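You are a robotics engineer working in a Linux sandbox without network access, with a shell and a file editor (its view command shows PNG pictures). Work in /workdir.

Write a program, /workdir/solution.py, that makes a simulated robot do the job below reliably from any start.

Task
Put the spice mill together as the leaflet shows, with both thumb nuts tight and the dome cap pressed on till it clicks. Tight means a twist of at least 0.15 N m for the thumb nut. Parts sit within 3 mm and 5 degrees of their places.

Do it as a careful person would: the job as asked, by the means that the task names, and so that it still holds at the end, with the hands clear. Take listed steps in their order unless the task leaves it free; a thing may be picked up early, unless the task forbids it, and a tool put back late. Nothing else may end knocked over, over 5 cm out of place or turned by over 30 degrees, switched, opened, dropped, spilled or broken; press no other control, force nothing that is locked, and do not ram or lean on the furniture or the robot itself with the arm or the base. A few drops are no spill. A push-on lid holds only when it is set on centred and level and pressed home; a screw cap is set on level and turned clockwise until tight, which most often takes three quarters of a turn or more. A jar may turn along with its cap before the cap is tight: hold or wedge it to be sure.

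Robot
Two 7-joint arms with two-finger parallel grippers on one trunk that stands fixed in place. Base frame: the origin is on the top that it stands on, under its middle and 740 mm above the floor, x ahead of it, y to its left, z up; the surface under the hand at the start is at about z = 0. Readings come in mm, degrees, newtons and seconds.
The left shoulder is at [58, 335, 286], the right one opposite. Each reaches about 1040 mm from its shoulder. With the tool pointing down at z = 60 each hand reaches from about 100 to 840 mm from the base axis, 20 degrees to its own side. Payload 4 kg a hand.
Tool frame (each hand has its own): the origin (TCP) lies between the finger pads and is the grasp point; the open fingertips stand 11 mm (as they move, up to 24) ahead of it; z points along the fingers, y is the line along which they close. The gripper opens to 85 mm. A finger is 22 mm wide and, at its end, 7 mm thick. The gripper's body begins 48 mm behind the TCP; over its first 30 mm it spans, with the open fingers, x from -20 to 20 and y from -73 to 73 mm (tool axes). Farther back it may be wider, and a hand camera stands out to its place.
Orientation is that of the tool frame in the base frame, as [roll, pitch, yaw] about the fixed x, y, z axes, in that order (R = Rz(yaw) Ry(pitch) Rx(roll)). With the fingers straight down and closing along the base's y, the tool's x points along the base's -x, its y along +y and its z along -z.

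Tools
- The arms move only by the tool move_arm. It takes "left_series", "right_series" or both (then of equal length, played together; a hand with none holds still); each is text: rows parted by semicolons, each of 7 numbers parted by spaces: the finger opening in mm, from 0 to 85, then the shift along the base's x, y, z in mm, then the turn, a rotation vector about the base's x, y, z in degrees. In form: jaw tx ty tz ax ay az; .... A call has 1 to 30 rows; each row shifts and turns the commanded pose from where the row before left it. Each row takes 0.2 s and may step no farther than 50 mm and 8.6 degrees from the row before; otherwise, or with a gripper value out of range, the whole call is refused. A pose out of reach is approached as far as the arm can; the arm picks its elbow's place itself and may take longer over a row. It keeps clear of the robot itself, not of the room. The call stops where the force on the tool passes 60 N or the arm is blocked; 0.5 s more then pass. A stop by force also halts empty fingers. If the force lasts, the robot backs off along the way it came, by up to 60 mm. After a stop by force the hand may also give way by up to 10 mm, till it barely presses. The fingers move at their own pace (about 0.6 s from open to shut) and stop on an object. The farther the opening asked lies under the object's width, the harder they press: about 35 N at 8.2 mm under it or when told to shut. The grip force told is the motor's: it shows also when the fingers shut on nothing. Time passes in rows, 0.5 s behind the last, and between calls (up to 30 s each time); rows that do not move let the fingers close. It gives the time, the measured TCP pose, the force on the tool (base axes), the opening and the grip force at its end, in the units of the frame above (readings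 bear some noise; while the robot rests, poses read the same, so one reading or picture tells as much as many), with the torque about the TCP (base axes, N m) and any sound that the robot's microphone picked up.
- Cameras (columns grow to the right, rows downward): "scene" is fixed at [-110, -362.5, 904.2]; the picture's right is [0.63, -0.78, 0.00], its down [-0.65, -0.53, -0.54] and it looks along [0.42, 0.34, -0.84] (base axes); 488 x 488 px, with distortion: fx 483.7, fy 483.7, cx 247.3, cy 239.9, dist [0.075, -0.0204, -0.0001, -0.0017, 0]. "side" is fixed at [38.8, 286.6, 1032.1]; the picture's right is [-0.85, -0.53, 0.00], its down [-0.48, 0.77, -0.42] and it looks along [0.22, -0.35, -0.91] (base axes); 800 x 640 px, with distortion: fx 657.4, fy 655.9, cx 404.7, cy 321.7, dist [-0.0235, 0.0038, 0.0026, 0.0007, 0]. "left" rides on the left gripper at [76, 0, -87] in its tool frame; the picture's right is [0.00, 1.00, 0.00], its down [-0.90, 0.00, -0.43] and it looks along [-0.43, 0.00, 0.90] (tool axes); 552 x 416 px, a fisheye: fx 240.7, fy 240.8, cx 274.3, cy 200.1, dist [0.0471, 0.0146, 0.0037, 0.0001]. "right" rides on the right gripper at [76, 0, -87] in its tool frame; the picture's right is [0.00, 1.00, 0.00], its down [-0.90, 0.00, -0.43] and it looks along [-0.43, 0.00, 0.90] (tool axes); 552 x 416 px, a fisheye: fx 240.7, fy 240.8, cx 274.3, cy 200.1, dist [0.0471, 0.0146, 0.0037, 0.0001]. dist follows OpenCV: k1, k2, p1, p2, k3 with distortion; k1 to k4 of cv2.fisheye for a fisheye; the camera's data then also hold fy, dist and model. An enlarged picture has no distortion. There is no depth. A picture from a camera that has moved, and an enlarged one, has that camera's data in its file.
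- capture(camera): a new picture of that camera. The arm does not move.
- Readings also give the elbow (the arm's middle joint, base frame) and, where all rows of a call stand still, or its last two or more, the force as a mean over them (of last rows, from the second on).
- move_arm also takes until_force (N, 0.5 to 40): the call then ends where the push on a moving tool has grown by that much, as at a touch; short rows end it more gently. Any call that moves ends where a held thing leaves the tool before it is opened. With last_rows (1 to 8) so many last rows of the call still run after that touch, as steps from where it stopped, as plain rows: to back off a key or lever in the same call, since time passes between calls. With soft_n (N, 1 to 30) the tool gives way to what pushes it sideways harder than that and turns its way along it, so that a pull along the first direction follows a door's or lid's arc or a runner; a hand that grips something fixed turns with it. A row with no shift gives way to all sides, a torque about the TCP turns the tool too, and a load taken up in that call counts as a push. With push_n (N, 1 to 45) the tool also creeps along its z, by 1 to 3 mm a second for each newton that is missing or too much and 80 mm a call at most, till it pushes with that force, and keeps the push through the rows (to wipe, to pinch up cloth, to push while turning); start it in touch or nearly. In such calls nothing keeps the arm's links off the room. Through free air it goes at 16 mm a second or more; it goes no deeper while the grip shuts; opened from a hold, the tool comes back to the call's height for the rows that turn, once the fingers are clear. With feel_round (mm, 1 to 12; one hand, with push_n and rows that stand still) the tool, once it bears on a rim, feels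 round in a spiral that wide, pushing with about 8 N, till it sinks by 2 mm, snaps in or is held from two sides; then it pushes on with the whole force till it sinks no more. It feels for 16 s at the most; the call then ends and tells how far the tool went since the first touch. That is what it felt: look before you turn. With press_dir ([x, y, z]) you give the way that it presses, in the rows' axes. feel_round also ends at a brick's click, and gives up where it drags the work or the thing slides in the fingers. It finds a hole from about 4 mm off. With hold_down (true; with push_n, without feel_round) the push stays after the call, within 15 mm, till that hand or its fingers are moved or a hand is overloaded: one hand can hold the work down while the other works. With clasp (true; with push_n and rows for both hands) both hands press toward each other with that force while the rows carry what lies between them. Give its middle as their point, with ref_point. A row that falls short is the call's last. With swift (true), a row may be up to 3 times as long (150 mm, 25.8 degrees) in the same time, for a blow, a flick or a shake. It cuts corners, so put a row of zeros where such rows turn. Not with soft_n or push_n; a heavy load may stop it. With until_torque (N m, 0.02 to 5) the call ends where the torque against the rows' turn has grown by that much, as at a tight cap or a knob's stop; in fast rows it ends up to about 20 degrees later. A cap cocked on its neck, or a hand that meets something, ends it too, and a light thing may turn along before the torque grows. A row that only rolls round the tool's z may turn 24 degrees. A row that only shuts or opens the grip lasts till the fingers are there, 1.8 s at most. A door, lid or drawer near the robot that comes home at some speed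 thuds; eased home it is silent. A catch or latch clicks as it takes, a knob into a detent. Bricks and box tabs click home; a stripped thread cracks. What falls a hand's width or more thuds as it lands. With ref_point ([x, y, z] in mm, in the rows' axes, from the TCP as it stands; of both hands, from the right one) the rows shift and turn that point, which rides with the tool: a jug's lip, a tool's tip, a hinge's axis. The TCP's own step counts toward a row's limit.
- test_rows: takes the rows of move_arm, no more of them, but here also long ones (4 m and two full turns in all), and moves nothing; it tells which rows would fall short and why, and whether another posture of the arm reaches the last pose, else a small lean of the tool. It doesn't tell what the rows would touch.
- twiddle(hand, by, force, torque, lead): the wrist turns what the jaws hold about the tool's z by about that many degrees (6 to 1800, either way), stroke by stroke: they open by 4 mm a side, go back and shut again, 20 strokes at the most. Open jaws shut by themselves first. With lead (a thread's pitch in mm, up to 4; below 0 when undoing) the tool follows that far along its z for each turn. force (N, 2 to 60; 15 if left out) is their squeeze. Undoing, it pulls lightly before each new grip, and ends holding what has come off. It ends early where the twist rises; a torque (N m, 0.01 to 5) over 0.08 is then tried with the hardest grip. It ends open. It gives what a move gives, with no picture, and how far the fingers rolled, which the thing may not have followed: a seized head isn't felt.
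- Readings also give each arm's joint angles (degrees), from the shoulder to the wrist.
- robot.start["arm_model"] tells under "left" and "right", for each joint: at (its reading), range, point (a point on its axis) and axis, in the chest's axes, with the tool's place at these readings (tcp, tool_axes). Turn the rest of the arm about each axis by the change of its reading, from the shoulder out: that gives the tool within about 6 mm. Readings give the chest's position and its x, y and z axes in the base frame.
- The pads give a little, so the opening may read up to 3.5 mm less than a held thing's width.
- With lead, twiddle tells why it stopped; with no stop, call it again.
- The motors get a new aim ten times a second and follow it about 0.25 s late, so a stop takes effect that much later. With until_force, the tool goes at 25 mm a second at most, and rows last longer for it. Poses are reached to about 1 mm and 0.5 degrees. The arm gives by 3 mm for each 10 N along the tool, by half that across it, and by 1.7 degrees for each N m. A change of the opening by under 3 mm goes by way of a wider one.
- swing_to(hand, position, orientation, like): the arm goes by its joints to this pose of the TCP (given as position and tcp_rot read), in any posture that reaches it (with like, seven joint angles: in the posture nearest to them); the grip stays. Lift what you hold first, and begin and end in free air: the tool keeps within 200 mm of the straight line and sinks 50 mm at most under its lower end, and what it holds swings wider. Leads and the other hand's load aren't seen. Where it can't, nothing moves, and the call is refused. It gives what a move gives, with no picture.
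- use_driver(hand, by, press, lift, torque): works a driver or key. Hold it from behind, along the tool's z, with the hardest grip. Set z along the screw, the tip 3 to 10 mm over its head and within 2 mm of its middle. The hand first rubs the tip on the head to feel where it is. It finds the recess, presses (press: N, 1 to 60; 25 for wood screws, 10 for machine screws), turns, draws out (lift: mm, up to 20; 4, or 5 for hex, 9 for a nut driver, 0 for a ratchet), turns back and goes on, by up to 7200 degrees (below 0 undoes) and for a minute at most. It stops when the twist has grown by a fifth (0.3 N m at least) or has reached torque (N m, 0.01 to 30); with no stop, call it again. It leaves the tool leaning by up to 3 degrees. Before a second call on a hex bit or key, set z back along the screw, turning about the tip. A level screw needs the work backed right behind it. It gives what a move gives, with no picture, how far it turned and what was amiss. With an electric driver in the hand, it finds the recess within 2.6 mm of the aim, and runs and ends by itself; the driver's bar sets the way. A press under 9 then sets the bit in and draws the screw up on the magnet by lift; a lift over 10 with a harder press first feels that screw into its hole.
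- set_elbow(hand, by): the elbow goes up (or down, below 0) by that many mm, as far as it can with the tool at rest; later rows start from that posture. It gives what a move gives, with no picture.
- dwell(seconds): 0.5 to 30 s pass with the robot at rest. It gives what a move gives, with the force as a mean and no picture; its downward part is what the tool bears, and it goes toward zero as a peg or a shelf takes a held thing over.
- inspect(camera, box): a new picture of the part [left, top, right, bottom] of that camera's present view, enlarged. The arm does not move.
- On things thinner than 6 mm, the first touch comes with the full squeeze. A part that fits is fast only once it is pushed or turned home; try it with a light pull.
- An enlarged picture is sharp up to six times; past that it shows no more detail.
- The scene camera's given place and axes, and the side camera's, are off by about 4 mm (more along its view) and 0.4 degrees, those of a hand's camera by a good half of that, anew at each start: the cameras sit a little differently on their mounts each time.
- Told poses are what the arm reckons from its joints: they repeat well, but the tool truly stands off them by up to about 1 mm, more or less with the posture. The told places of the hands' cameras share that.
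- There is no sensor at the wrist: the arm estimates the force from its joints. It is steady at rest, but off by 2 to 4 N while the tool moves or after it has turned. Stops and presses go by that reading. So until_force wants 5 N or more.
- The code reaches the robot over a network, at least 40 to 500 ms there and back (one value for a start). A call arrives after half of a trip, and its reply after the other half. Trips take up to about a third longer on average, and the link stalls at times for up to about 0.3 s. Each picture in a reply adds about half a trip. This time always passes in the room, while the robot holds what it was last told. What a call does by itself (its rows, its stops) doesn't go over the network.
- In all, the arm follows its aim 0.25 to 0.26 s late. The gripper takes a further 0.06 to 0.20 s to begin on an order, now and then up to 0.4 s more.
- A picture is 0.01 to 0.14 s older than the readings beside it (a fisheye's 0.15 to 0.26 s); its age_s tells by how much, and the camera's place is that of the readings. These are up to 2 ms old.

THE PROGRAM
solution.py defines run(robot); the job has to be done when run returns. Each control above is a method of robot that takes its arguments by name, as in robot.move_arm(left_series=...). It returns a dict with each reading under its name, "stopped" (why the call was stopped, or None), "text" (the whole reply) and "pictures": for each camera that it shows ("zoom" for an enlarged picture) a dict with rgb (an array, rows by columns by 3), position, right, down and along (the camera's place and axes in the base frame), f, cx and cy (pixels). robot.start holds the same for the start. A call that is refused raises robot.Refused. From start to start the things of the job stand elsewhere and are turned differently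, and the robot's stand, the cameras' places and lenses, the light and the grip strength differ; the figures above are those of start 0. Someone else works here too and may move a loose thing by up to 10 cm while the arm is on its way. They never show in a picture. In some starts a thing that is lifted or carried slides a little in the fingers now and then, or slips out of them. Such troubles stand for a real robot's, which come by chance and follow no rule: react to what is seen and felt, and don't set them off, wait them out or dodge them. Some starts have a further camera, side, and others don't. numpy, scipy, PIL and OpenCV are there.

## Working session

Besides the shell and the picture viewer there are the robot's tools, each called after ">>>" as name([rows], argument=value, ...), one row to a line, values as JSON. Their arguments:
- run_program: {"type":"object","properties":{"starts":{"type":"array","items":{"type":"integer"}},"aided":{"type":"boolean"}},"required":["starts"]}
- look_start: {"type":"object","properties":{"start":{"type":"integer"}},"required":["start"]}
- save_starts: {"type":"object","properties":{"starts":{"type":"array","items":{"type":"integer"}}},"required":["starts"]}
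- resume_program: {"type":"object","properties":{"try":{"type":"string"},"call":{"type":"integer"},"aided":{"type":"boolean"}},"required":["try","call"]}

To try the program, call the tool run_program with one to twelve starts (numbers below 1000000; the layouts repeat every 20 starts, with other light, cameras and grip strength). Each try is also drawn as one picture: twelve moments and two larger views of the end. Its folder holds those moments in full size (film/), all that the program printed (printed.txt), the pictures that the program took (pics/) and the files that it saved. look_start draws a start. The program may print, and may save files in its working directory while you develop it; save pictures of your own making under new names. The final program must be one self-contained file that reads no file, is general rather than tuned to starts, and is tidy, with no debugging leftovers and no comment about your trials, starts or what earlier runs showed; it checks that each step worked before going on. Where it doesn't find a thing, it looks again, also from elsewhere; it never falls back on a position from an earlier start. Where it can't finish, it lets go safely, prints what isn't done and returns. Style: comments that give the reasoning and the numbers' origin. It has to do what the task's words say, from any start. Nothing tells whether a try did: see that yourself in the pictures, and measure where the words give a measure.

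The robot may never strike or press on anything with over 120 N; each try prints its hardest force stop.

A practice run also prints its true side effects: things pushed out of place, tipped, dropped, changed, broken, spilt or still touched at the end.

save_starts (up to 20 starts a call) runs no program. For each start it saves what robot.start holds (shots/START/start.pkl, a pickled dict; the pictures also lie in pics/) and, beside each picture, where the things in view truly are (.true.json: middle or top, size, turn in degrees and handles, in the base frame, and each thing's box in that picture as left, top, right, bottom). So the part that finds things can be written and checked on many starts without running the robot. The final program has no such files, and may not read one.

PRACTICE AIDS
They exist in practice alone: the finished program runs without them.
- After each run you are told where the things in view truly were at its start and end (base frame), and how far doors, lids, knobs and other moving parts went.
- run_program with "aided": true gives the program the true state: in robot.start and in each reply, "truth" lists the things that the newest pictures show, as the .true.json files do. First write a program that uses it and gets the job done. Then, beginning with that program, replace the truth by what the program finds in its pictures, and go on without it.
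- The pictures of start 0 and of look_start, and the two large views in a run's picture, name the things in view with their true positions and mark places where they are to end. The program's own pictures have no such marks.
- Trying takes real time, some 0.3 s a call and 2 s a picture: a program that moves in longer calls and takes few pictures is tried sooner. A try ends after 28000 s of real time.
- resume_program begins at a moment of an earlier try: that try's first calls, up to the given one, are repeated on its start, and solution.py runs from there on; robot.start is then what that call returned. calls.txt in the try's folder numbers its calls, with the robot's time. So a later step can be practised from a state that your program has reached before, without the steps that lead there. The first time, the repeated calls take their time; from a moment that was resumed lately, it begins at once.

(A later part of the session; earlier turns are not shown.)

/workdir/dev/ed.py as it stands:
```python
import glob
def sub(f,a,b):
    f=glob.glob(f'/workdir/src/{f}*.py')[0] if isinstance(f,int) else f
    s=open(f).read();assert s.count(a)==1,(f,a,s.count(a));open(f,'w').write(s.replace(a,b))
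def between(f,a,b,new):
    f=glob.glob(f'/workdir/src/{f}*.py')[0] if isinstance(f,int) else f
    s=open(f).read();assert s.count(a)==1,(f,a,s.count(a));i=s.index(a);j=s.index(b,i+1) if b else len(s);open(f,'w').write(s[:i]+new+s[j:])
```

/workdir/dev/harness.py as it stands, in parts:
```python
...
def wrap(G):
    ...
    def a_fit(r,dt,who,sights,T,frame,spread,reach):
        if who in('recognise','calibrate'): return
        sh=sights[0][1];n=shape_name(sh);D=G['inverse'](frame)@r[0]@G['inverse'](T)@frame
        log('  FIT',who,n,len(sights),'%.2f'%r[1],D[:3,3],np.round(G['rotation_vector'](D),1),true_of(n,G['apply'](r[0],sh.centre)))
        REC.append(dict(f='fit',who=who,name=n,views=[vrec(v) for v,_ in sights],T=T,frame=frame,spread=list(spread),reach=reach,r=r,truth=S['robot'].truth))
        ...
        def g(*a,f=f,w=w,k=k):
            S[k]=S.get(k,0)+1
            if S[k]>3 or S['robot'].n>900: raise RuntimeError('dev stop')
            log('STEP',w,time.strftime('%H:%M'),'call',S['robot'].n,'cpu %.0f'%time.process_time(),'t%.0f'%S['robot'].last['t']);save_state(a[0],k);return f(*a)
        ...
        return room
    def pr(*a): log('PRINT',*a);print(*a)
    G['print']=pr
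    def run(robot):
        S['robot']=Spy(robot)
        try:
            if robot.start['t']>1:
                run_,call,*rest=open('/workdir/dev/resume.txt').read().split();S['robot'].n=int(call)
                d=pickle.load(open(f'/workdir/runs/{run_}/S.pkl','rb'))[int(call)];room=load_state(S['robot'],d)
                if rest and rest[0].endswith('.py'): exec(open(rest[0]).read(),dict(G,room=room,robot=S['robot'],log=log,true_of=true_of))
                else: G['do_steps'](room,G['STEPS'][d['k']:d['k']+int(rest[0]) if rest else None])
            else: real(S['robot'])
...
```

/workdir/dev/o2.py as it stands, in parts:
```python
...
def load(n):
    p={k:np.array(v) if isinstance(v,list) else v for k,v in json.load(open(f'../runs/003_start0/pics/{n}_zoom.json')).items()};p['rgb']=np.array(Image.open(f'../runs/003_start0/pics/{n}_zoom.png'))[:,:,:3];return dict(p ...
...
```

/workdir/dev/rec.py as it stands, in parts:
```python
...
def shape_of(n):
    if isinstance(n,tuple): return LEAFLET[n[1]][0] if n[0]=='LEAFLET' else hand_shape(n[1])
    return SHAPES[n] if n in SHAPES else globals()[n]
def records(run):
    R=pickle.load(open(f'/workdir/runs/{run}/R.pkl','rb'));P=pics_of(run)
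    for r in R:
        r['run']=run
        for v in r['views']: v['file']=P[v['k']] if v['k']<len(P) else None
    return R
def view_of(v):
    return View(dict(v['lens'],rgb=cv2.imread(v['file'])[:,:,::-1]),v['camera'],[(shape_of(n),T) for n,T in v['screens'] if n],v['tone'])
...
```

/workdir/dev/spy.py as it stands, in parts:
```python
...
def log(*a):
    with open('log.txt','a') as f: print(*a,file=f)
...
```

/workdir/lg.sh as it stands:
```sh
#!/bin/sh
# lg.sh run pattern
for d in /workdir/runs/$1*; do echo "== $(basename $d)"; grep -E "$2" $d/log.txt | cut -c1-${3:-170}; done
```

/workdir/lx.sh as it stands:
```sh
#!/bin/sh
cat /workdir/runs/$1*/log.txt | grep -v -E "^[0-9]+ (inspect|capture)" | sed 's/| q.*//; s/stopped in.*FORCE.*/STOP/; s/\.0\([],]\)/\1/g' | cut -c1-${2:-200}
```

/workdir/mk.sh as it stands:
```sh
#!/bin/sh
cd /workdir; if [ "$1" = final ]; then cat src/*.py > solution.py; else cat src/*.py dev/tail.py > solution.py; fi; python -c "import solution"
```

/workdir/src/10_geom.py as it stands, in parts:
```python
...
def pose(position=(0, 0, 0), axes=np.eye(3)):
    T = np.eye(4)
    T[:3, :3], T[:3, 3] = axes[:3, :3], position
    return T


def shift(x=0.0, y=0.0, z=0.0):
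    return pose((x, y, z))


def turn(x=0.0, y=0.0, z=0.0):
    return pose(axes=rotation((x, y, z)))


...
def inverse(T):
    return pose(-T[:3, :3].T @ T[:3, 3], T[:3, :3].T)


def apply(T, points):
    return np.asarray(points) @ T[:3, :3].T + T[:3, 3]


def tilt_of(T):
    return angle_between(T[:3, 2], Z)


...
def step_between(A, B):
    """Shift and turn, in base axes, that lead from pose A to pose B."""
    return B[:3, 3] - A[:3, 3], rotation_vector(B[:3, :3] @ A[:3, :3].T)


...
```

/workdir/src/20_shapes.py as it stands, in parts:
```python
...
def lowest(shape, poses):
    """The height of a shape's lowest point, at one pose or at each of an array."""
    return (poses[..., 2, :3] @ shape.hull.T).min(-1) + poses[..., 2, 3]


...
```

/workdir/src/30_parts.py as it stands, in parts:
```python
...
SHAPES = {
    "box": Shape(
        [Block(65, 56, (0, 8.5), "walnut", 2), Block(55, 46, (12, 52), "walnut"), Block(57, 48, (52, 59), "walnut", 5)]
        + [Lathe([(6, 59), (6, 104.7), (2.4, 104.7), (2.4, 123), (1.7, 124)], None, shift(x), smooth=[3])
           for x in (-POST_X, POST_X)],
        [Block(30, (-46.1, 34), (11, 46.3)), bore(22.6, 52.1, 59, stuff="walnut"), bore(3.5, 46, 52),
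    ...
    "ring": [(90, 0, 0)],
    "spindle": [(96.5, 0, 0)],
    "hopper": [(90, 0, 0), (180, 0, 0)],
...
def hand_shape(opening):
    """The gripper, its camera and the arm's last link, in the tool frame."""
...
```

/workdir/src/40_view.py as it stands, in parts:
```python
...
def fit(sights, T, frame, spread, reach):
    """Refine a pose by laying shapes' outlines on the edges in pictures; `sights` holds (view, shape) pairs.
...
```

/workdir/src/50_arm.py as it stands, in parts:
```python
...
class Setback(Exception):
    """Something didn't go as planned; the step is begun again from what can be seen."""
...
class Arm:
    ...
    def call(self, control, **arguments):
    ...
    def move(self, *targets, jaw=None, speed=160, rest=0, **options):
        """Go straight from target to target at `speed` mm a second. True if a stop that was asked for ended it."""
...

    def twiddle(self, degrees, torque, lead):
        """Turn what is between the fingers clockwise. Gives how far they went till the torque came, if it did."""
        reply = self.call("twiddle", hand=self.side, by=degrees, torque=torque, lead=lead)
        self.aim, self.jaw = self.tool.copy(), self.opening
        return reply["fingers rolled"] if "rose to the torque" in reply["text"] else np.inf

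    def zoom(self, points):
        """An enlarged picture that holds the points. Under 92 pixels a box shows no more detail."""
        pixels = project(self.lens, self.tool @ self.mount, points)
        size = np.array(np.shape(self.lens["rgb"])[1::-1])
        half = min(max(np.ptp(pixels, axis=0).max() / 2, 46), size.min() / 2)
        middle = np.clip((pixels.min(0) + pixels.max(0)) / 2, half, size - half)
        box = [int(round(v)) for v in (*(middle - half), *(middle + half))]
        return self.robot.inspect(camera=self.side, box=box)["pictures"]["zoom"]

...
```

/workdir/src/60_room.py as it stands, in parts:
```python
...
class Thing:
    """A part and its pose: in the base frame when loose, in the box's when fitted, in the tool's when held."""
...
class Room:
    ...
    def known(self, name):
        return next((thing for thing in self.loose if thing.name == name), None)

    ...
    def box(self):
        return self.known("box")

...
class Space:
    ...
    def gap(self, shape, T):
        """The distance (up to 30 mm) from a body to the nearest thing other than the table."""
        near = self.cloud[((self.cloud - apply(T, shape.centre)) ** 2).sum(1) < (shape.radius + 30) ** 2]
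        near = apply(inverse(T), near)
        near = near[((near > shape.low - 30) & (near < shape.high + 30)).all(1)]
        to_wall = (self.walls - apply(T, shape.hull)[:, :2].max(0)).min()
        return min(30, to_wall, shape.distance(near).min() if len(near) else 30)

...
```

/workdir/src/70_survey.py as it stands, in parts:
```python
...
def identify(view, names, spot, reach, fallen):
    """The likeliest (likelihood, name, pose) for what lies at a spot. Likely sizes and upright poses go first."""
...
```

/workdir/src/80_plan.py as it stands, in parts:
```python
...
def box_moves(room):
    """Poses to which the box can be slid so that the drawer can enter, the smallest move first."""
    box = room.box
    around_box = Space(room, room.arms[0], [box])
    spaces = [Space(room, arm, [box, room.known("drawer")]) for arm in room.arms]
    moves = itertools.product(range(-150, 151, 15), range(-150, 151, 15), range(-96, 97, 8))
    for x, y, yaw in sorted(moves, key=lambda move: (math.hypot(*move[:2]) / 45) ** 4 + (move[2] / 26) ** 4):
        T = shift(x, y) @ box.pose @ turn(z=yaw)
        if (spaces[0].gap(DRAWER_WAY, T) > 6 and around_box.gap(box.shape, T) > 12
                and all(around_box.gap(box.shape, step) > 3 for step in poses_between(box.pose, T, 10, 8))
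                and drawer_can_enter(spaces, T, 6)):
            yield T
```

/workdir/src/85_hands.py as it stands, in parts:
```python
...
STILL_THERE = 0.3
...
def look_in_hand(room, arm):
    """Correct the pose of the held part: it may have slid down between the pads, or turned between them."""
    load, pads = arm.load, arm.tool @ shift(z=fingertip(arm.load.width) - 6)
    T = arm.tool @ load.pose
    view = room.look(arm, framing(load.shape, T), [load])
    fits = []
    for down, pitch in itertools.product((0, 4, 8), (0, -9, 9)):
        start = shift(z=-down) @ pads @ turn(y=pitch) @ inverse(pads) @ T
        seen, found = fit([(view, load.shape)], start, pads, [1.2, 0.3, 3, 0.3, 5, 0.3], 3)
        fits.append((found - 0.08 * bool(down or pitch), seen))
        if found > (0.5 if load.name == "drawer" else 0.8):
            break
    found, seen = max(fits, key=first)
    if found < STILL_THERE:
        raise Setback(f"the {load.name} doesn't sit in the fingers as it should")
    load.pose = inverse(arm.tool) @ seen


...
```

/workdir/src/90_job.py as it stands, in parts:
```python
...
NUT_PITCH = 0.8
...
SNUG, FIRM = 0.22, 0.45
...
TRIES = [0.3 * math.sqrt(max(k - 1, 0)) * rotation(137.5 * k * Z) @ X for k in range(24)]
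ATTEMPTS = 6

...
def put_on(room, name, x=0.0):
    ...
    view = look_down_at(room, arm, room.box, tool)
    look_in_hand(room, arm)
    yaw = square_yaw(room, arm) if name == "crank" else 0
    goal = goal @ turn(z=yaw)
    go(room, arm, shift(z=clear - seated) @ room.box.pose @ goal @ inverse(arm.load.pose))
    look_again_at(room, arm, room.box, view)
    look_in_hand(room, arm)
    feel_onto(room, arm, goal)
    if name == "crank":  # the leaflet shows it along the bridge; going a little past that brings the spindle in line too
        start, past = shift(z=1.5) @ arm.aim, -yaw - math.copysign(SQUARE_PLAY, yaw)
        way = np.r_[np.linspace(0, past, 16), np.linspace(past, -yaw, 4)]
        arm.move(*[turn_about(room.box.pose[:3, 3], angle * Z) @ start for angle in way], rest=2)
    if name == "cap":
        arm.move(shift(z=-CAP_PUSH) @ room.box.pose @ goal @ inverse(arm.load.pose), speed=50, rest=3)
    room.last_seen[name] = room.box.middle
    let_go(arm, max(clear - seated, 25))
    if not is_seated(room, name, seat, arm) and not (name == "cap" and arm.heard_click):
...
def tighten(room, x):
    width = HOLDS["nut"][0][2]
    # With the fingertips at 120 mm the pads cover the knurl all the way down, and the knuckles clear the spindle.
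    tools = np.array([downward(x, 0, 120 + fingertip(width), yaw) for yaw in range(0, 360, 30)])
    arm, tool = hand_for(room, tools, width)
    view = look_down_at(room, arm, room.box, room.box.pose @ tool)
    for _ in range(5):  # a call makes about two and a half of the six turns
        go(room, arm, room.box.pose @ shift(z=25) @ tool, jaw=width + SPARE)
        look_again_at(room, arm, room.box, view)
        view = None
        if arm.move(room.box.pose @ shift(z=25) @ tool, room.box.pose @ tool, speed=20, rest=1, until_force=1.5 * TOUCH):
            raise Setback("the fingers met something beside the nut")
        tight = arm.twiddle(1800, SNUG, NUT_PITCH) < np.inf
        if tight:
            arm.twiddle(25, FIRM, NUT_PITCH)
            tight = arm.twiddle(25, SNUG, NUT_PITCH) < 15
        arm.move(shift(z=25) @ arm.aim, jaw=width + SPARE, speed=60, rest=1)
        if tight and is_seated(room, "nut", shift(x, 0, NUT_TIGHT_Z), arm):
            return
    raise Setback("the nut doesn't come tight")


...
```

View /tmp/m.png

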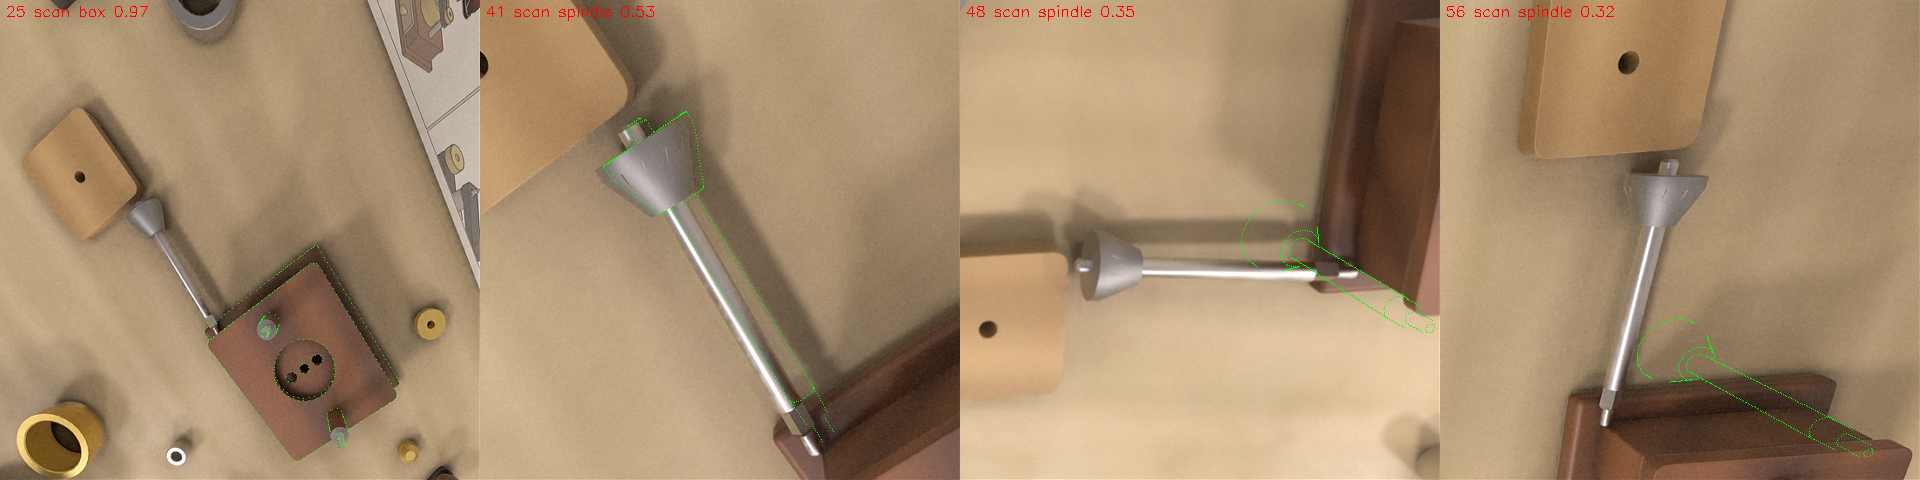

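```bash
cd /workdir && python - <<'E'
import sys;sys.path.insert(0,'dev')
from ed import *
sub(30,'"spindle": [(96.5, 0, 0)],','"spindle": [(96.5, 0, 0), (88, 0, 0)],  # with its tip on the table, or on a ledge')
sub(80,'''    moves = itertools.product(range(-150''','''    berth = min(3, around_box.gap(box.shape, box.pose) - 0.5)  # something may lean on it to begin with
    moves = itertools.product(range(-150''')
sub(80,'around_box.gap(box.shape, step) > 3 for','around_box.gap(box.shape, step) > berth for')
between(85,'''    fits = []
    for down, pitch''','    if found < STILL_THERE:\n        raise Setback(f"the {load.name} doesn','''    deepest = apply(T, load.shape.hull)[:, 2].max() - lowest(hand_shape(load.width), arm.tool)
    fits = []
    for pitch, down in itertools.product((0, -9, 9, -18, 18), range(0, int(np.clip(deepest, 1, 40)), 4)):
        start = shift(z=-down) @ pads @ turn(y=pitch) @ inverse(pads) @ T
        seen, found = fit([(view, load.shape)], start, pads, [1.2, 0.3, 3, 0.3, 5, 0.3], 3)
        fits.append((found - 0.08 * bool(down or pitch), seen))
        if found > (0.5 if load.name == "drawer" else 0.85):
            break
    found, seen = max(fits, key=first)
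''')
between(50,'    def twiddle','    def zoom','''    def twiddle(self, degrees, **options):
        """Turn what is between the fingers clockwise. Gives how far they went till the torque came, if it did."""
        reply = self.call("twiddle", hand=self.side, by=degrees, **options)
        self.aim, self.jaw = self.tool.copy(), self.opening
        return reply["fingers rolled"] if "rose to the torque" in reply["text"] else np.inf

''')
between(90,'        tight = arm.twiddle(1800','        arm.move(shift(z=25) @ arm.aim, jaw','''        tight = arm.twiddle(1800, torque=SNUG, lead=NUT_PITCH) < np.inf
        if tight:
            arm.twiddle(25, torque=FIRM, lead=NUT_PITCH, force=60)
            tight = arm.twiddle(90, torque=SNUG, lead=NUT_PITCH, force=60) < 45
''')
sub(90,'ATTEMPTS = 6','ATTEMPTS = 10')
sub(90,'''    if name == "crank":  # the leaflet''','''    if name == "bridge":  # the crank's weight will lean the spindle its way, so the bridge takes up its play the other way
        arm.move(pose(room.box.pose[:3, :3] @ (-1, 0, 1.5)) @ arm.tool, rest=2)
    if name == "crank":  # the leaflet''')
sub('dev/harness.py',"def pr(*a): log('PRINT',*a);print(*a)","""def pr(*a):
        log('PRINT',*a);print(*a)
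        if 'slipped' in a[0]: S[S['k']]-=1
    tw=G['Arm'].twiddle
    def tw2(arm,*a,**k):
        r=tw(arm,*a,**k)
        if S['robot'].truth and (r<1e9 or a[0]<100):
            S['robot'].capture(camera=arm.side);log('  NUT',[(t['centre'],t['yaw']) for t in S['robot'].truth if 'box' in t['name'] or 'nut' in t['name'] and t['centre'][2]>100])
        return r
    G['Arm'].twiddle=tw2""")
sub('dev/harness.py',"S[k]=S.get(k,0)+1","S[k]=S.get(k,0)+1;S['k']=k")
sub('dev/harness.py',"if who in('recognise','calibrate'): return","if who in('recognise','calibrate') or who=='look_in_hand' and r[1]<0.6 and S.get('lih')==S['robot'].n: return\n        if who=='look_in_hand': S['lih']=S['robot'].n")
E
./mk.sh; cat > dev/st.py <<'E'
from rec import *
def room_at(run,call):
    d=pickle.load(open(f'/workdir/runs/{run}/S.pkl','rb'))[call]
    def unth(d):
        if d:
            t=Thing(d['name'],d['pose']);t.__dict__.update(d,shape=t.shape);return t
    room=object.__new__(Room);room.__dict__.update(d['room']);room.fixtures=[(shape_of(n),T) for n,T in d['fixtures']]
    room.loose=[unth(t) for t in d['loose']];room.fitted=[unth(t) for t in d['fitted']];room.arms=[]
    for a in d['arms']:
        arm=object.__new__(Arm);arm.__dict__.update(a,load=unth(a['load']));room.arms.append(arm)
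    return room
E
cd dev; python - <<'E'
from st import *
R=records('032_start4')
for r in R:
    if r['f']=='id' and r['views'][0]['n'] in(41,48,56):
        v=view_of(r['views'][0]);s,n,T=identify(v,r['names'],r['spot'],r['reach'],True);print(s,n,apply(T,SHAPES[n].centre),tilt_of(T))
        if r['views'][0]['n']==41: Ts=T
room=room_at('032_start4',68);room.known('spindle').pose=Ts
for T in itertools.islice(box_moves(room),4): print(step_between(room.box.pose,T))
E
cd ..; ./lx.sh 032_start14 200 | sed -n '/STEP put the dome/,$p' | tail -32 | cut -c1-150
```

```text
0.5669129991071198 spindle [285.75 103.3   13.75] 87.73542171788807
0.5861923731510126 spindle [285.63 102.87  14.63] 88.2546720483029
0.5150371171522179 spindle [284.95 104.6   14.83] 86.58719347070756
(array([ 15., -30.,   0.]), array([-0., -0., 16.]))
(array([  0., -15.,   0.]), array([-0., -0., 24.]))
(array([  0., -30.,   0.]), array([-0., -0., 24.]))
(array([-15., -30.,   0.]), array([-0., -0., 24.]))
405 mo l until_force=12.0 t1262 371.6,51.4,175.7 -179.9,-0.2,-106.3 F1.3,-0.4,-0.8 Mz-0.07 w17.6/26  
  REC look_down_at box 1.13 [0.06 0.65 0.  ] err[ 0.8 -0.6 -0.4] yaw-106 tilt0
  FIT look_in_hand cap 1 0.98 [-1.13  0.02  0.31] [-0.   1.3  0. ] err[-0.1  0.5 -1. ] yaw102 tilt3
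408 mo l until_force=12.0 t1267 349.3,-24.2,188.8 -179.7,1.2,-106.3 F1.2,3.2,-1 Mz0.04 w17.6/26  
  FIT look_again_at box 1 0.77 [-0.32  0.52  0.  ] [ 0.  -0.  -0.1] err[ 0.5 -0.1 -0.4] yaw-106 tilt0
  FIT look_again_at box 2 0.86 [ 0.06 -0.2   0.71] [ 0. -0.  0.] err[ 0.6 -0.3  0.3] yaw-106 tilt0
  FIT look_in_hand cap 1 0.92 [ 1.59 -0.01 -2.86] [-0.  -1.4  0. ] err[-0.7 -1.3  2. ] yaw102 tilt1
> feel_onto
411 mo l  t1269 349.5,-21.8,189.4 -179.8,-0.1,-106.3 F-0.4,-0.3,0.2 Mz0.1 w17.6/26  
412 mo l until_force=6.0 t1272 349.3,-22.6,179.8 -179.8,-0.1,-106.3 F-0.2,1.3,1.6 Mz0.03 w17.6/26 STOP
413 mo l  t1272 349.4,-22.7,183 -179.8,-0.1,-106.3 F0.8,0.6,-0.1 Mz0.02 w17.6/25  
  FIT look_in_hand cap 1 0.95 [-1.18 -0.03  2.49] [ 0.   1.5 -0. ] err[-0.3  0.1 -0.3] yaw102 tilt3
  FIT look_again_at box 1 0.80 [-0.21  0.2   0.  ] [ 0. -0.  0.] err[ 0.4 -0.1  0.3] yaw-106 tilt0
416 mo l  t1274 349.5,-22.7,182.2 -179.9,1.1,-106.3 F0.8,1.4,1.2 Mz0.09 w17.6/26  
417 mo l until_force=6.0 t1276 349.6,-22.8,179.8 -179.9,1,-106.3 F-1.2,1.5,-0.8 Mz-0.04 w17.6/26 STOP
418 mo l  t1277 349.2,-23,183 -179.9,1,-106.3 F-1.2,1,-2.1 Mz-0.14 w17.6/26  
419 mo l  t1278 348,-23.4,182.7 179.8,1.5,-106.3 F-2.6,0.3,-0.6 Mz-0.14 w17.6/26  
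420 mo l until_force=6.0 t1280 348.7,-23.3,180.1 179.8,1.5,-106.3 F0.7,-0.8,1 Mz0 w17.6/26 STOP
421 mo l  t1280 348.3,-23.2,183.2 179.8,1.4,-106.3 F1.4,-1.6,-2.1 Mz-0.06 w17.6/27  
422 mo l  t1281 348.3,-23.2,182.9 179.8,1.5,-106.3 F0.4,-1.2,-1.8 Mz-0.07 w17.6/26  
423 mo l until_force=6.0 t1284 348.8,-23.8,175.2 -179.8,1.4,-106.7 F0.3,2.3,3.4 Mz0.15 w17.6/26  
424 mo l  t1285 348.9,-24.5,172.2 -179.5,1.4,-106.6 F2.5,2.1,14 Mz0.15 w17.6/25 heard: snap 
425 mo l  t1287 348.7,-24.4,172.2 -179.6,1.4,-106.6 F1.9,0.2,4.4 Mz0.16 w27.5/0  
426 mo l  t1288 348.1,-23.2,190.5 -179.5,1.4,-106.6 F0.2,1.8,0.5 Mz0.11 w27.5/0  
  FIT look_again_at box 1 0.77 [ 0.29 -0.04 -0.  ] [ 0. -0.  0.] err[ 0.6 -0.1  0.3] yaw-106 tilt0
  FIT shows_seated cap 1 0.95 [ 1.7  -0.02 -1.44] [-0.   2.5 -0. ] err[ 0.1  1.2 -0.7] yaw101 tilt1
STEP press the dome cap home 02:55 call 428 cpu 48 t1288
PRINT The mill is put together.
429 mo l  t1295 389.4,449.5,409.6 179.9,-0.2,19.7 F1.9,0,1.1 Mz0.23 w27.5/0  
430 sw l  t1296 389.9,449.4,410.1 -180,-0.1,20.1 F1.5,0.8,0.2 Mz0.27 w27.5/0  
FINAL [('drawer', [-1, -19, 30], 0, 0), ('ring', [1, 0, 62], -129, 0), ('spindle', [1, 0, 101], -90, 1), ('hopper', [1, 1, 82], -75, 0), ('bridge', [1
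END cpu 48
```

>>> run_program(starts=[0,2,3,4,5,6,8,9,10,16,18,19], aided=true)

```text
start 0: the program did not end by itself; ended at 81 s after 40 calls; force stops 0; side effects: none; picture: runs/033_start0/film.png
truly, at the start (base frame, mm): wooden mill box middle [262.0, 78.0, 62.0], turned 2.0 degrees; little mill drawer middle [218.0, -286.0, 18.0], turned 75.0 degrees; grinding ring middle [407.0, 9.0, 10.0], turned -85.0 degrees; grinding spindle middle [347.0, 276.0, 54.0], turned 31.0 degrees; brass hopper middle [237.0, 269.0, 22.0], turned 103.0 degrees; bearing bridge middle [269.0, 397.0, 5.0], turned 127.0 degrees; steel collar middle [309.0, -108.0, 11.0], turned 176.0 degrees; mill crank middle [3.0, -130.0, 19.0], turned -142.0 degrees; thumb nut middle [196.0, -145.0, 7.0], turned -150.0 degrees; thumb nut middle [348.0, -186.0, 7.0], turned -176.0 degrees; dome cap middle [345.0, -242.0, 9.0], turned -140.0 degrees; leaflet middle [579.0, 40.0, 133.0], turned -90.0 degrees; spindle holder middle [340.0, 200.0, 8.0], turned -90.0 degrees
truly, at the end (base frame, mm): wooden mill box middle [262.0, 78.0, 62.0], turned 2.0 degrees; little mill drawer middle [218.0, -286.0, 18.0], turned 75.0 degrees; grinding ring middle [407.0, 9.0, 10.0], turned -85.0 degrees; grinding spindle middle [347.0, 276.0, 54.0], turned 31.0 degrees; brass hopper middle [237.0, 269.0, 22.0], turned 103.0 degrees; bearing bridge middle [269.0, 397.0, 5.0], turned 127.0 degrees; steel collar middle [309.0, -108.0, 11.0], turned 176.0 degrees; mill crank middle [3.0, -130.0, 19.0], turned -142.0 degrees; thumb nut middle [196.0, -145.0, 7.0], turned -150.0 degrees; thumb nut middle [348.0, -186.0, 7.0], turned -176.0 degrees; dome cap middle [345.0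, -242.0, 9.0], turned -140.0 degrees

start 2: the program did not end by itself; ended at 89 s after 44 calls; force stops 0; side effects: none; picture: runs/033_start2/film.png
truly, at the start (base frame, mm): wooden mill box middle [210.0, -109.0, 62.0], turned -88.0 degrees; little mill drawer middle [382.0, -91.0, 18.0], turned -44.0 degrees; grinding ring middle [337.0, 227.0, 10.0], turned -73.0 degrees; grinding spindle middle [455.0, 216.0, 54.0], turned -27.0 degrees; brass hopper middle [290.0, 339.0, 22.0], turned 91.0 degrees; bearing bridge middle [227.0, 40.0, 5.0], turned -54.0 degrees; steel collar middle [349.0, -185.0, 11.0], turned -47.0 degrees; mill crank middle [346.0, 60.0, 19.0], turned 131.0 degrees; thumb nut middle [97.0, -235.0, 7.0], turned 84.0 degrees; thumb nut middle [249.0, -278.0, 7.0], turned 82.0 degrees; dome cap middle [179.0, -284.0, 9.0], turned -179.0 degrees; leaflet middle [629.0, -10.0, 133.0], turned -90.0 degrees; spindle holder middle [390.0, 150.0, 8.0], turned -90.0 degrees
truly, at the end (base frame, mm): wooden mill box middle [210.0, -109.0, 62.0], turned -88.0 degrees; little mill drawer middle [382.0, -91.0, 18.0], turned -44.0 degrees; grinding ring middle [337.0, 227.0, 10.0], turned -73.0 degrees; grinding spindle middle [455.0, 216.0, 54.0], turned -27.0 degrees; brass hopper middle [290.0, 339.0, 22.0], turned 91.0 degrees; bearing bridge middle [227.0, 40.0, 5.0], turned -54.0 degrees; steel collar middle [349.0, -185.0, 11.0], turned -47.0 degrees; mill crank middle [346.0, 60.0, 19.0], turned 131.0 degrees; thumb nut middle [97.0, -235.0, 7.0], turned 84.0 degrees; thumb nut middle [249.0, -278.0, 7.0], turned 82.0 degrees; dome cap middle [179.0, -284.0, 9.0], turned -179.0 degrees

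start 3: the program ran to its end; ended at 1504 s after 449 calls; force stops 0; side effects: none; picture: runs/033_start3/film.png
truly, at the start (base frame, mm): wooden mill box middle [228.0, 67.0, 62.0], turned 109.0 degrees; little mill drawer middle [78.0, 156.0, 18.0], turned 18.0 degrees; grinding ring middle [91.0, -40.0, 10.0], turned -40.0 degrees; grinding spindle middle [260.0, -58.0, 54.0], turned -106.0 degrees; brass hopper middle [153.0, 269.0, 22.0], turned -96.0 degrees; bearing bridge middle [389.0, 347.0, 5.0], turned 100.0 degrees; steel collar middle [337.0, -112.0, 11.0], turned -38.0 degrees; mill crank middle [278.0, -171.0, 19.0], turned 29.0 degrees; thumb nut middle [196.0, -297.0, 7.0], turned -136.0 degrees; thumb nut middle [298.0, -276.0, 7.0], turned 85.0 degrees; dome cap middle [428.0, -207.0, 9.0], turned -68.0 degrees; leaflet middle [529.0, 90.0, 133.0], turned -90.0 degrees; spindle holder middle [290.0, 250.0, 8.0], turned -90.0 degrees
truly, at the end (base frame, mm): wooden mill box middle [226.0, 67.0, 62.0], turned 109.0 degrees; little mill drawer middle [245.0, 73.0, 30.0], turned 110.0 degrees; grinding ring middle [226.0, 67.0, 62.0], turned -41.0 degrees; grinding spindle middle [226.0, 67.0, 100.0], turned -70.0 degrees; brass hopper middle [227.0, 67.0, 82.0], turned -41.0 degrees; bearing bridge middle [227.0, 66.0, 109.0], turned 110.0 degrees; steel collar middle [226.0, 67.0, 125.0], turned -3.0 degrees; mill crank middle [214.0, 99.0, 154.0], turned 110.0 degrees; thumb nut middle [212.0, 106.0, 121.0], turned -159.0 degrees; thumb nut middle [240.0, 27.0, 121.0], turned 67.0 degrees; dome cap middle [226.0, 67.0, 155.0], turned 16.0 degrees
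Trying to fit the hopper: the hopper isn't where it was.
The mill is put together.

start 4: the program ran to its end; ended at 1539 s after 455 calls; force stops 0; side effects: none; picture: runs/033_start4/film.png
truly, at the start (base frame, mm): wooden mill box middle [335.0, 0.0, 62.0], turned -86.0 degrees; little mill drawer middle [198.0, -143.0, 18.0], turned 133.0 degrees; grinding ring middle [393.0, 228.0, 10.0], turned 175.0 degrees; grinding spindle middle [286.0, 104.0, 15.0], turned -178.0 degrees; brass hopper middle [121.0, 48.0, 22.0], turned -7.0 degrees; bearing bridge middle [359.0, 280.0, 5.0], turned -178.0 degrees; steel collar middle [194.0, -15.0, 11.0], turned 29.0 degrees; mill crank middle [363.0, -176.0, 19.0], turned 24.0 degrees; thumb nut middle [437.0, -28.0, 7.0], turned 94.0 degrees; thumb nut middle [235.0, -325.0, 7.0], turned 18.0 degrees; dome cap middle [375.0, -122.0, 9.0], turned 180.0 degrees; leaflet middle [579.0, -10.0, 133.0], turned -90.0 degrees; spindle holder middle [262.0, 190.0, 8.0], turned -86.0 degrees
truly, at the end (base frame, mm): wooden mill box middle [335.0, -26.0, 62.0], turned -70.0 degrees; little mill drawer middle [316.0, -33.0, 30.0], turned -70.0 degrees; grinding ring middle [335.0, -26.0, 62.0], turned 165.0 degrees; grinding spindle middle [335.0, -26.0, 100.0], turned 19.0 degrees; brass hopper middle [335.0, -25.0, 82.0], turned -3.0 degrees; bearing bridge middle [335.0, -26.0, 109.0], turned 110.0 degrees; steel collar middle [335.0, -26.0, 125.0], turned 41.0 degrees; mill crank middle [346.0, -59.0, 154.0], turned -71.0 degrees; thumb nut middle [320.0, 13.0, 121.0], turned 114.0 degrees; thumb nut middle [349.0, -66.0, 121.0], turned -16.0 degrees; dome cap middle [335.0, -27.0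, 155.0], turned -117.0 degrees
Trying to put the dome cap on: the left hand met something on its way.
The mill is put together.

start 5: the program ran to its end; ended at 1447 s after 430 calls; force stops 0; side effects: none; picture: runs/033_start5/film.png
truly, at the start (base frame, mm): wooden mill box middle [192.0, 103.0, 62.0], turned -15.0 degrees; little mill drawer middle [434.0, -253.0, 18.0], turned -68.0 degrees; grinding ring middle [256.0, 258.0, 10.0], turned 179.0 degrees; grinding spindle middle [479.0, 485.0, 54.0], turned 126.0 degrees; brass hopper middle [279.0, 334.0, 22.0], turned -18.0 degrees; bearing bridge middle [313.0, 454.0, 5.0], turned -179.0 degrees; steel collar middle [439.0, -35.0, 11.0], turned -101.0 degrees; mill crank middle [396.0, 120.0, 19.0], turned 172.0 degrees; thumb nut middle [386.0, -174.0, 7.0], turned 172.0 degrees; thumb nut middle [337.0, 44.0, 7.0], turned 69.0 degrees; dome cap middle [149.0, -208.0, 9.0], turned 2.0 degrees; leaflet middle [620.0, 12.0, 133.0], turned -89.0 degrees; spindle holder middle [390.0, 250.0, 8.0], turned -90.0 degrees
truly, at the end (base frame, mm): wooden mill box middle [193.0, 107.0, 62.0], turned -14.0 degrees; little mill drawer middle [188.0, 88.0, 30.0], turned -14.0 degrees; grinding ring middle [193.0, 107.0, 62.0], turned 130.0 degrees; grinding spindle middle [193.0, 107.0, 100.0], turned 76.0 degrees; brass hopper middle [194.0, 107.0, 82.0], turned -67.0 degrees; bearing bridge middle [193.0, 107.0, 109.0], turned 166.0 degrees; steel collar middle [194.0, 107.0, 125.0], turned -131.0 degrees; mill crank middle [227.0, 98.0, 154.0], turned -14.0 degrees; thumb nut middle [152.0, 117.0, 121.0], turned -141.0 degrees; thumb nut middle [234.0, 96.0, 121.0],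 turned 8.0 degrees; dome cap middle [194.0, 107.0, 155.0], turned 72.0 degrees; spindle holder middle [390.0, 250.0, 8.0], turned -90.0 degrees
Trying to put the first thumb nut on: the nut isn't where it was.
The mill is put together.

start 6: the program ran to its end; ended at 1494 s after 443 calls; force stops 0; side effects: none; picture: runs/033_start6/film.png
truly, at the start (base frame, mm): wooden mill box middle [365.0, -44.0, 62.0], turned 41.0 degrees; little mill drawer middle [362.0, -373.0, 18.0], turned 51.0 degrees; grinding ring middle [162.0, 314.0, 10.0], turned -170.0 degrees; grinding spindle middle [401.0, 84.0, 54.0], turned -116.0 degrees; brass hopper middle [403.0, 298.0, 22.0], turned 11.0 degrees; bearing bridge middle [540.0, 243.0, 5.0], turned -59.0 degrees; steel collar middle [114.0, -191.0, 11.0], turned 16.0 degrees; mill crank middle [155.0, 71.0, 19.0], turned 127.0 degrees; thumb nut middle [499.0, -314.0, 7.0], turned -11.0 degrees; thumb nut middle [162.0, -204.0, 7.0], turned -68.0 degrees; dome cap middle [326.0, -205.0, 9.0], turned -26.0 degrees; spindle holder middle [390.0, 150.0, 8.0], turned -90.0 degrees; leaflet middle [596.0, -44.0, 133.0], turned -92.0 degrees
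truly, at the end (base frame, mm): wooden mill box middle [358.0, -58.0, 62.0], turned 7.0 degrees; little mill drawer middle [361.0, -78.0, 30.0], turned 7.0 degrees; grinding ring middle [357.0, -59.0, 62.0], turned -142.0 degrees; grinding spindle middle [357.0, -58.0, 100.0], turned -174.0 degrees; brass hopper middle [357.0, -59.0, 82.0], turned -31.0 degrees; bearing bridge middle [357.0, -58.0, 109.0], turned -173.0 degrees; steel collar middle [358.0, -58.0, 125.0], turned 63.0 degrees; mill crank middle [392.0, -54.0, 154.0], turned 6.0 degrees; thumb nut middle [316.0, -63.0, 121.0], turned -47.0 degrees; thumb nut middle [399.0, -53.0, 121.0], turned -49.0 degrees; dome cap middle [358.0, -58.0, 155.0], turned 35.0 degrees
Trying to fit the hopper: the hopper slipped out of the fingers.
Trying to tighten the first thumb nut: the box isn't where it was.
The mill is put together.

start 8: the program ran to its end; ended at 1529 s after 441 calls; force stops 0; side effects: none; picture: runs/033_start8/film.png
truly, at the start (base frame, mm): wooden mill box middle [301.0, -29.0, 62.0], turned 95.0 degrees; little mill drawer middle [120.0, -23.0, 18.0], turned -48.0 degrees; grinding ring middle [75.0, 115.0, 10.0], turned -86.0 degrees; grinding spindle middle [422.0, 142.0, 54.0], turned -77.0 degrees; brass hopper middle [227.0, 307.0, 22.0], turned -31.0 degrees; bearing bridge middle [413.0, 312.0, 5.0], turned 27.0 degrees; steel collar middle [392.0, -140.0, 11.0], turned 72.0 degrees; mill crank middle [229.0, 105.0, 19.0], turned -32.0 degrees; thumb nut middle [445.0, -163.0, 7.0], turned -102.0 degrees; thumb nut middle [243.0, -146.0, 7.0], turned -127.0 degrees; dome cap middle [309.0, -424.0, 9.0], turned 80.0 degrees; leaflet middle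 [579.0, 40.0, 133.0], turned -90.0 degrees; spindle holder middle [340.0, 200.0, 8.0], turned -90.0 degrees
truly, at the end (base frame, mm): wooden mill box middle [299.0, -30.0, 62.0], turned 94.0 degrees; little mill drawer middle [319.0, -30.0, 30.0], turned 94.0 degrees; grinding ring middle [300.0, -31.0, 62.0], turned -122.0 degrees; grinding spindle middle [300.0, -30.0, 100.0], turned -86.0 degrees; brass hopper middle [300.0, -30.0, 82.0], turned -48.0 degrees; bearing bridge middle [299.0, -31.0, 109.0], turned -87.0 degrees; steel collar middle [299.0, -30.0, 125.0], turned 69.0 degrees; mill crank middle [297.0, 4.0, 154.0], turned 94.0 degrees; thumb nut middle [297.0, 12.0, 121.0], turned -169.0 degrees; thumb nut middle [302.0, -72.0, 121.0], turned -146.0 degrees; dome cap middle [300.0, -30.0, 155.0], turned -153.0 degrees
Trying to put the dome cap on: the cap isn't where it was.
The mill is put together.

start 9: the simulator could not run this start; take another

start 10: the program did not end by itself; ended at 60 s after 36 calls; force stops 0; side effects: none; picture: runs/033_start10/film.png
truly, at the start (base frame, mm): wooden mill box middle [341.0, -2.0, 62.0], turned -13.0 degrees; little mill drawer middle [203.0, -13.0, 18.0], turned -179.0 degrees; grinding ring middle [357.0, 139.0, 10.0], turned 177.0 degrees; grinding spindle middle [479.0, 419.0, 54.0], turned -6.0 degrees; brass hopper middle [165.0, 90.0, 22.0], turned -79.0 degrees; bearing bridge middle [171.0, 301.0, 5.0], turned -169.0 degrees; steel collar middle [298.0, -194.0, 11.0], turned 46.0 degrees; mill crank middle [111.0, -219.0, 19.0], turned 155.0 degrees; thumb nut middle [201.0, -193.0, 7.0], turned 106.0 degrees; thumb nut middle [273.0, -245.0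, 7.0], turned -67.0 degrees; dome cap middle [370.0, -122.0, 9.0], turned 86.0 degrees; leaflet middle [564.0, 101.0, 133.0], turned -87.0 degrees; spindle holder middle [340.0, 250.0, 8.0], turned -90.0 degrees
truly, at the end (base frame, mm): wooden mill box middle [341.0, -2.0, 62.0], turned -13.0 degrees; little mill drawer middle [203.0, -13.0, 18.0], turned -179.0 degrees; grinding ring middle [357.0, 139.0, 10.0], turned 177.0 degrees; grinding spindle middle [479.0, 419.0, 54.0], turned -6.0 degrees; brass hopper middle [165.0, 90.0, 22.0], turned -79.0 degrees; bearing bridge middle [171.0, 301.0, 5.0], turned -169.0 degrees; steel collar middle [298.0, -194.0, 11.0], turned 46.0 degrees; mill crank middle [111.0, -219.0, 19.0], turned 155.0 degrees; thumb nut middle [201.0, -193.0, 7.0], turned 106.0 degrees; thumb nut middle [273.0, -245.0, 7.0], turned -67.0 degrees; dome cap middle [370.0, -122.0, 9.0], turned 86.0 degrees; leaflet middle [564.0, 101.0, 133.0], turned -87.0 degrees

start 16: the simulator could not run this start; take another

start 18: the program did not end by itself; ended at 79 s after 32 calls; force stops 0; side effects: none; picture: runs/033_start18/film.png
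truly, at the start (base frame, mm): wooden mill box middle [377.0, 104.0, 62.0], turned -90.0 degrees; little mill drawer middle [145.0, -178.0, 18.0], turned -108.0 degrees; grinding ring middle [288.0, 302.0, 10.0], turned 0.0 degrees; grinding spindle middle [384.0, 208.0, 54.0], turned -108.0 degrees; brass hopper middle [252.0, 221.0, 22.0], turned -117.0 degrees; bearing bridge middle [523.0, 443.0, 5.0], turned -28.0 degrees; steel collar middle [477.0, 110.0, 11.0], turned -148.0 degrees; mill crank middle [170.0, -2.0, 19.0], turned -165.0 degrees; thumb nut middle [127.0, -64.0, 7.0], turned -172.0 degrees; thumb nut middle [338.0, -213.0, 7.0], turned -101.0 degrees; dome cap middle [457.0, 1.0, 9.0], turned 125.0 degrees; leaflet middle [616.0, 109.0, 133.0], turned -88.0 degrees; spindle holder middle [390.0, 300.0, 8.0], turned -90.0 degrees
truly, at the end (base frame, mm): wooden mill box middle [377.0, 104.0, 62.0], turned -90.0 degrees; little mill drawer middle [145.0, -178.0, 18.0], turned -108.0 degrees; grinding ring middle [288.0, 302.0, 10.0], turned 0.0 degrees; grinding spindle middle [384.0, 208.0, 54.0], turned -108.0 degrees; brass hopper middle [252.0, 221.0, 22.0], turned -117.0 degrees; bearing bridge middle [523.0, 443.0, 5.0], turned -28.0 degrees; steel collar middle [477.0, 110.0, 11.0], turned -148.0 degrees; mill crank middle [170.0, -2.0, 19.0], turned -165.0 degrees; thumb nut middle [127.0, -64.0, 7.0], turned -172.0 degrees; thumb nut middle [338.0, -213.0, 7.0], turned -101.0 degrees; dome cap middle [457.0, 1.0, 9.0], turned 125.0 degrees; leaflet middle [616.0, 109.0, 133.0], turned -88.0 degrees; spindle holder middle [390.0, 300.0, 8.0], turned -90.0 degrees

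start 19: the program ran to its end; ended at 2210 s after 696 calls; force stops 0; side effects: none; picture: runs/033_start19/film.png
truly, at the start (base frame, mm): wooden mill box middle [365.0, 21.0, 62.0], turned -98.0 degrees; little mill drawer middle [373.0, -173.0, 18.0], turned -159.0 degrees; grinding ring middle [136.0, 12.0, 10.0], turned 141.0 degrees; grinding spindle middle [473.0, 112.0, 54.0], turned 152.0 degrees; brass hopper middle [271.0, 282.0, 22.0], turned -175.0 degrees; bearing bridge middle [461.0, 3.0, 5.0], turned 88.0 degrees; steel collar middle [220.0, -96.0, 11.0], turned -32.0 degrees; mill crank middle [221.0, 54.0, 19.0], turned -73.0 degrees; thumb nut middle [393.0, -311.0, 7.0], turned -152.0 degrees; thumb nut middle [209.0, -255.0, 7.0], turned 33.0 degrees; dome cap middle [190.0, -151.0, 9.0], turned 31.0 degrees; spindle holder middle [390.0, 150.0, 8.0], turned -90.0 degrees; leaflet middle [616.0, -49.0, 133.0], turned -88.0 degrees
truly, at the end (base frame, mm): wooden mill box middle [361.0, -5.0, 62.0], turned -76.0 degrees; little mill drawer middle [342.0, -9.0, 30.0], turned -76.0 degrees; grinding ring middle [361.0, -4.0, 62.0], turned 165.0 degrees; grinding spindle middle [360.0, -5.0, 100.0], turned 125.0 degrees; brass hopper middle [361.0, -3.0, 82.0], turned 165.0 degrees; bearing bridge middle [360.0, -5.0, 109.0], turned 104.0 degrees; steel collar middle [220.0, -99.0, 11.0], turned -34.0 degrees; mill crank middle [221.0, 54.0, 19.0], turned -73.0 degrees; thumb nut middle [371.0, -46.0, 121.0], turned -129.0 degrees; thumb nut middle [350.0, 36.0, 121.0], turned 20.0 degrees; dome cap middle [190.0, -151.0, 9.0], turned 31.0 degrees
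Trying to fit the collar: the collar is nowhere to be seen.
Trying to fit the collar: the collar is nowhere to be seen.
Trying to fit the collar: the collar is nowhere to be seen.
```

```bash
cd /workdir; ./lg.sh 033 "STEP get|STEP press|PRINT|Error|FINAL" 420
```

```text
== 033_start0
STEP get ready 02:58 call 0 cpu 0 t0
== 033_start10
STEP get ready 02:58 call 0 cpu 0 t0
== 033_start16
STEP get ready 02:59 call 0 cpu 0 t0
== 033_start18
STEP get ready 02:59 call 0 cpu 0 t0
== 033_start19
STEP get ready 02:59 call 0 cpu 0 t0
PRINT Trying to fit the collar: the collar is nowhere to be seen.
PRINT Trying to fit the collar: the collar is nowhere to be seen.
PRINT Trying to fit the collar: the collar is nowhere to be seen.
    if S[k]>3 or S['robot'].n>900: raise RuntimeError('dev stop')
RuntimeError: dev stop
FINAL [('drawer', [-1, -19, 30], 0, 0), ('ring', [-1, 0, 62], -119, 0), ('spindle', [0, -1, 100], -159, 0), ('hopper', [-2, 0, 82], -119, 0), ('bridge', [0, -1, 109], -180, 0), ('collar', [57, -160, 11], 42, 0), ('crank', [-91, -122, 19], 3, 0), ('nut', [42, 0, 121], -53, 0), ('nut', [-42, -1, 121], 96, 0), ('cap', [100, -201, 9], 107, 0)]
== 033_start2
STEP get ready 02:58 call 0 cpu 0 t0
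== 033_start3
STEP get ready 02:59 call 0 cpu 0 t0
PRINT Trying to fit the hopper: the hopper isn't where it was.
STEP press the dome cap home 03:48 call 446 cpu 132 t1496
PRINT The mill is put together.
FINAL [('drawer', [-1, -20, 30], 1, 0), ('ring', [0, 0, 62], -150, 0), ('spindle', [0, 0, 100], -179, 0), ('hopper', [0, -1, 82], -150, 0), ('bridge', [-1, -1, 109], 1, 0), ('collar', [0, 0, 125], -112, 0), ('crank', [34, 1, 154], 1, 3), ('nut', [41, 1, 121], 92, 0), ('nut', [-42, 0, 121], -42, 0), ('cap', [0, 0, 155], -93, 0)]
== 033_start4
STEP get ready 02:59 call 0 cpu 0 t0
PRINT Trying to put the dome cap on: the left hand met something on its way.
STEP press the dome cap home 03:49 call 452 cpu 142 t1531
PRINT The mill is put together.
FINAL [('drawer', [0, -20, 30], 0, 0), ('ring', [0, 0, 62], -125, 0), ('spindle', [0, 0, 100], 89, 1), ('hopper', [-1, 0, 82], 67, 0), ('bridge', [0, 0, 109], -180, 0), ('collar', [0, 0, 125], 111, 0), ('crank', [35, -1, 154], -1, 4), ('nut', [-42, -1, 121], -176, 0), ('nut', [42, -1, 121], 54, 0), ('cap', [1, 0, 155], -47, 1)]
== 033_start5
STEP get ready 02:59 call 0 cpu 0 t0
PRINT Trying to put the first thumb nut on: the nut isn't where it was.
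STEP press the dome cap home 03:48 call 426 cpu 124 t1437
PRINT The mill is put together.
FINAL [('drawer', [0, -20, 30], 0, 0), ('ring', [0, 0, 62], 144, 0), ('spindle', [0, 0, 100], 90, 1), ('hopper', [1, 0, 82], -53, 0), ('bridge', [0, 0, 109], -180, 0), ('collar', [1, 0, 125], -117, 0), ('crank', [35, -1, 154], 0, 4), ('nut', [-42, 0, 121], -127, 0), ('nut', [42, -1, 121], 22, 0), ('cap', [1, 0, 155], 86, 1)]
== 033_start6
STEP get ready 02:58 call 0 cpu 0 t0
PRINT Trying to fit the hopper: the hopper slipped out of the fingers.
PRINT Trying to tighten the first thumb nut: the box isn't where it was.
STEP press the dome cap home 03:49 call 439 cpu 122 t1483
PRINT The mill is put together.
FINAL [('drawer', [1, -20, 30], 0, 0), ('ring', [-1, -1, 62], -149, 0), ('spindle', [-1, 0, 100], 179, 0), ('hopper', [-1, -1, 82], -38, 0), ('bridge', [-1, 0, 109], -180, 0), ('collar', [0, 0, 125], 56, 0), ('crank', [34, 0, 154], -1, 3), ('nut', [-42, 0, 121], -54, 0), ('nut', [41, 0, 121], -56, 0), ('cap', [0, 0, 155], 28, 0)]
== 033_start8
STEP get ready 02:59 call 0 cpu 0 t0
PRINT Trying to put the dome cap on: the cap isn't where it was.
STEP press the dome cap home 03:49 call 437 cpu 123 t1517
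PRINT The mill is put together.
FINAL [('drawer', [-1, -20, 30], 0, 0), ('ring', [-1, -1, 62], 144, 0), ('spindle', [0, -1, 100], -180, 0), ('hopper', [0, -1, 82], -142, 0), ('bridge', [-1, 0, 109], 179, 0), ('collar', [0, 0, 125], -25, 0), ('crank', [34, 0, 154], 0, 3), ('nut', [42, -1, 121], 97, 0), ('nut', [-42, 0, 121], 120, 0), ('cap', [0, -1, 155], 113, 0)]
== 033_start9
STEP get ready 02:59 call 0 cpu 0 t0
```

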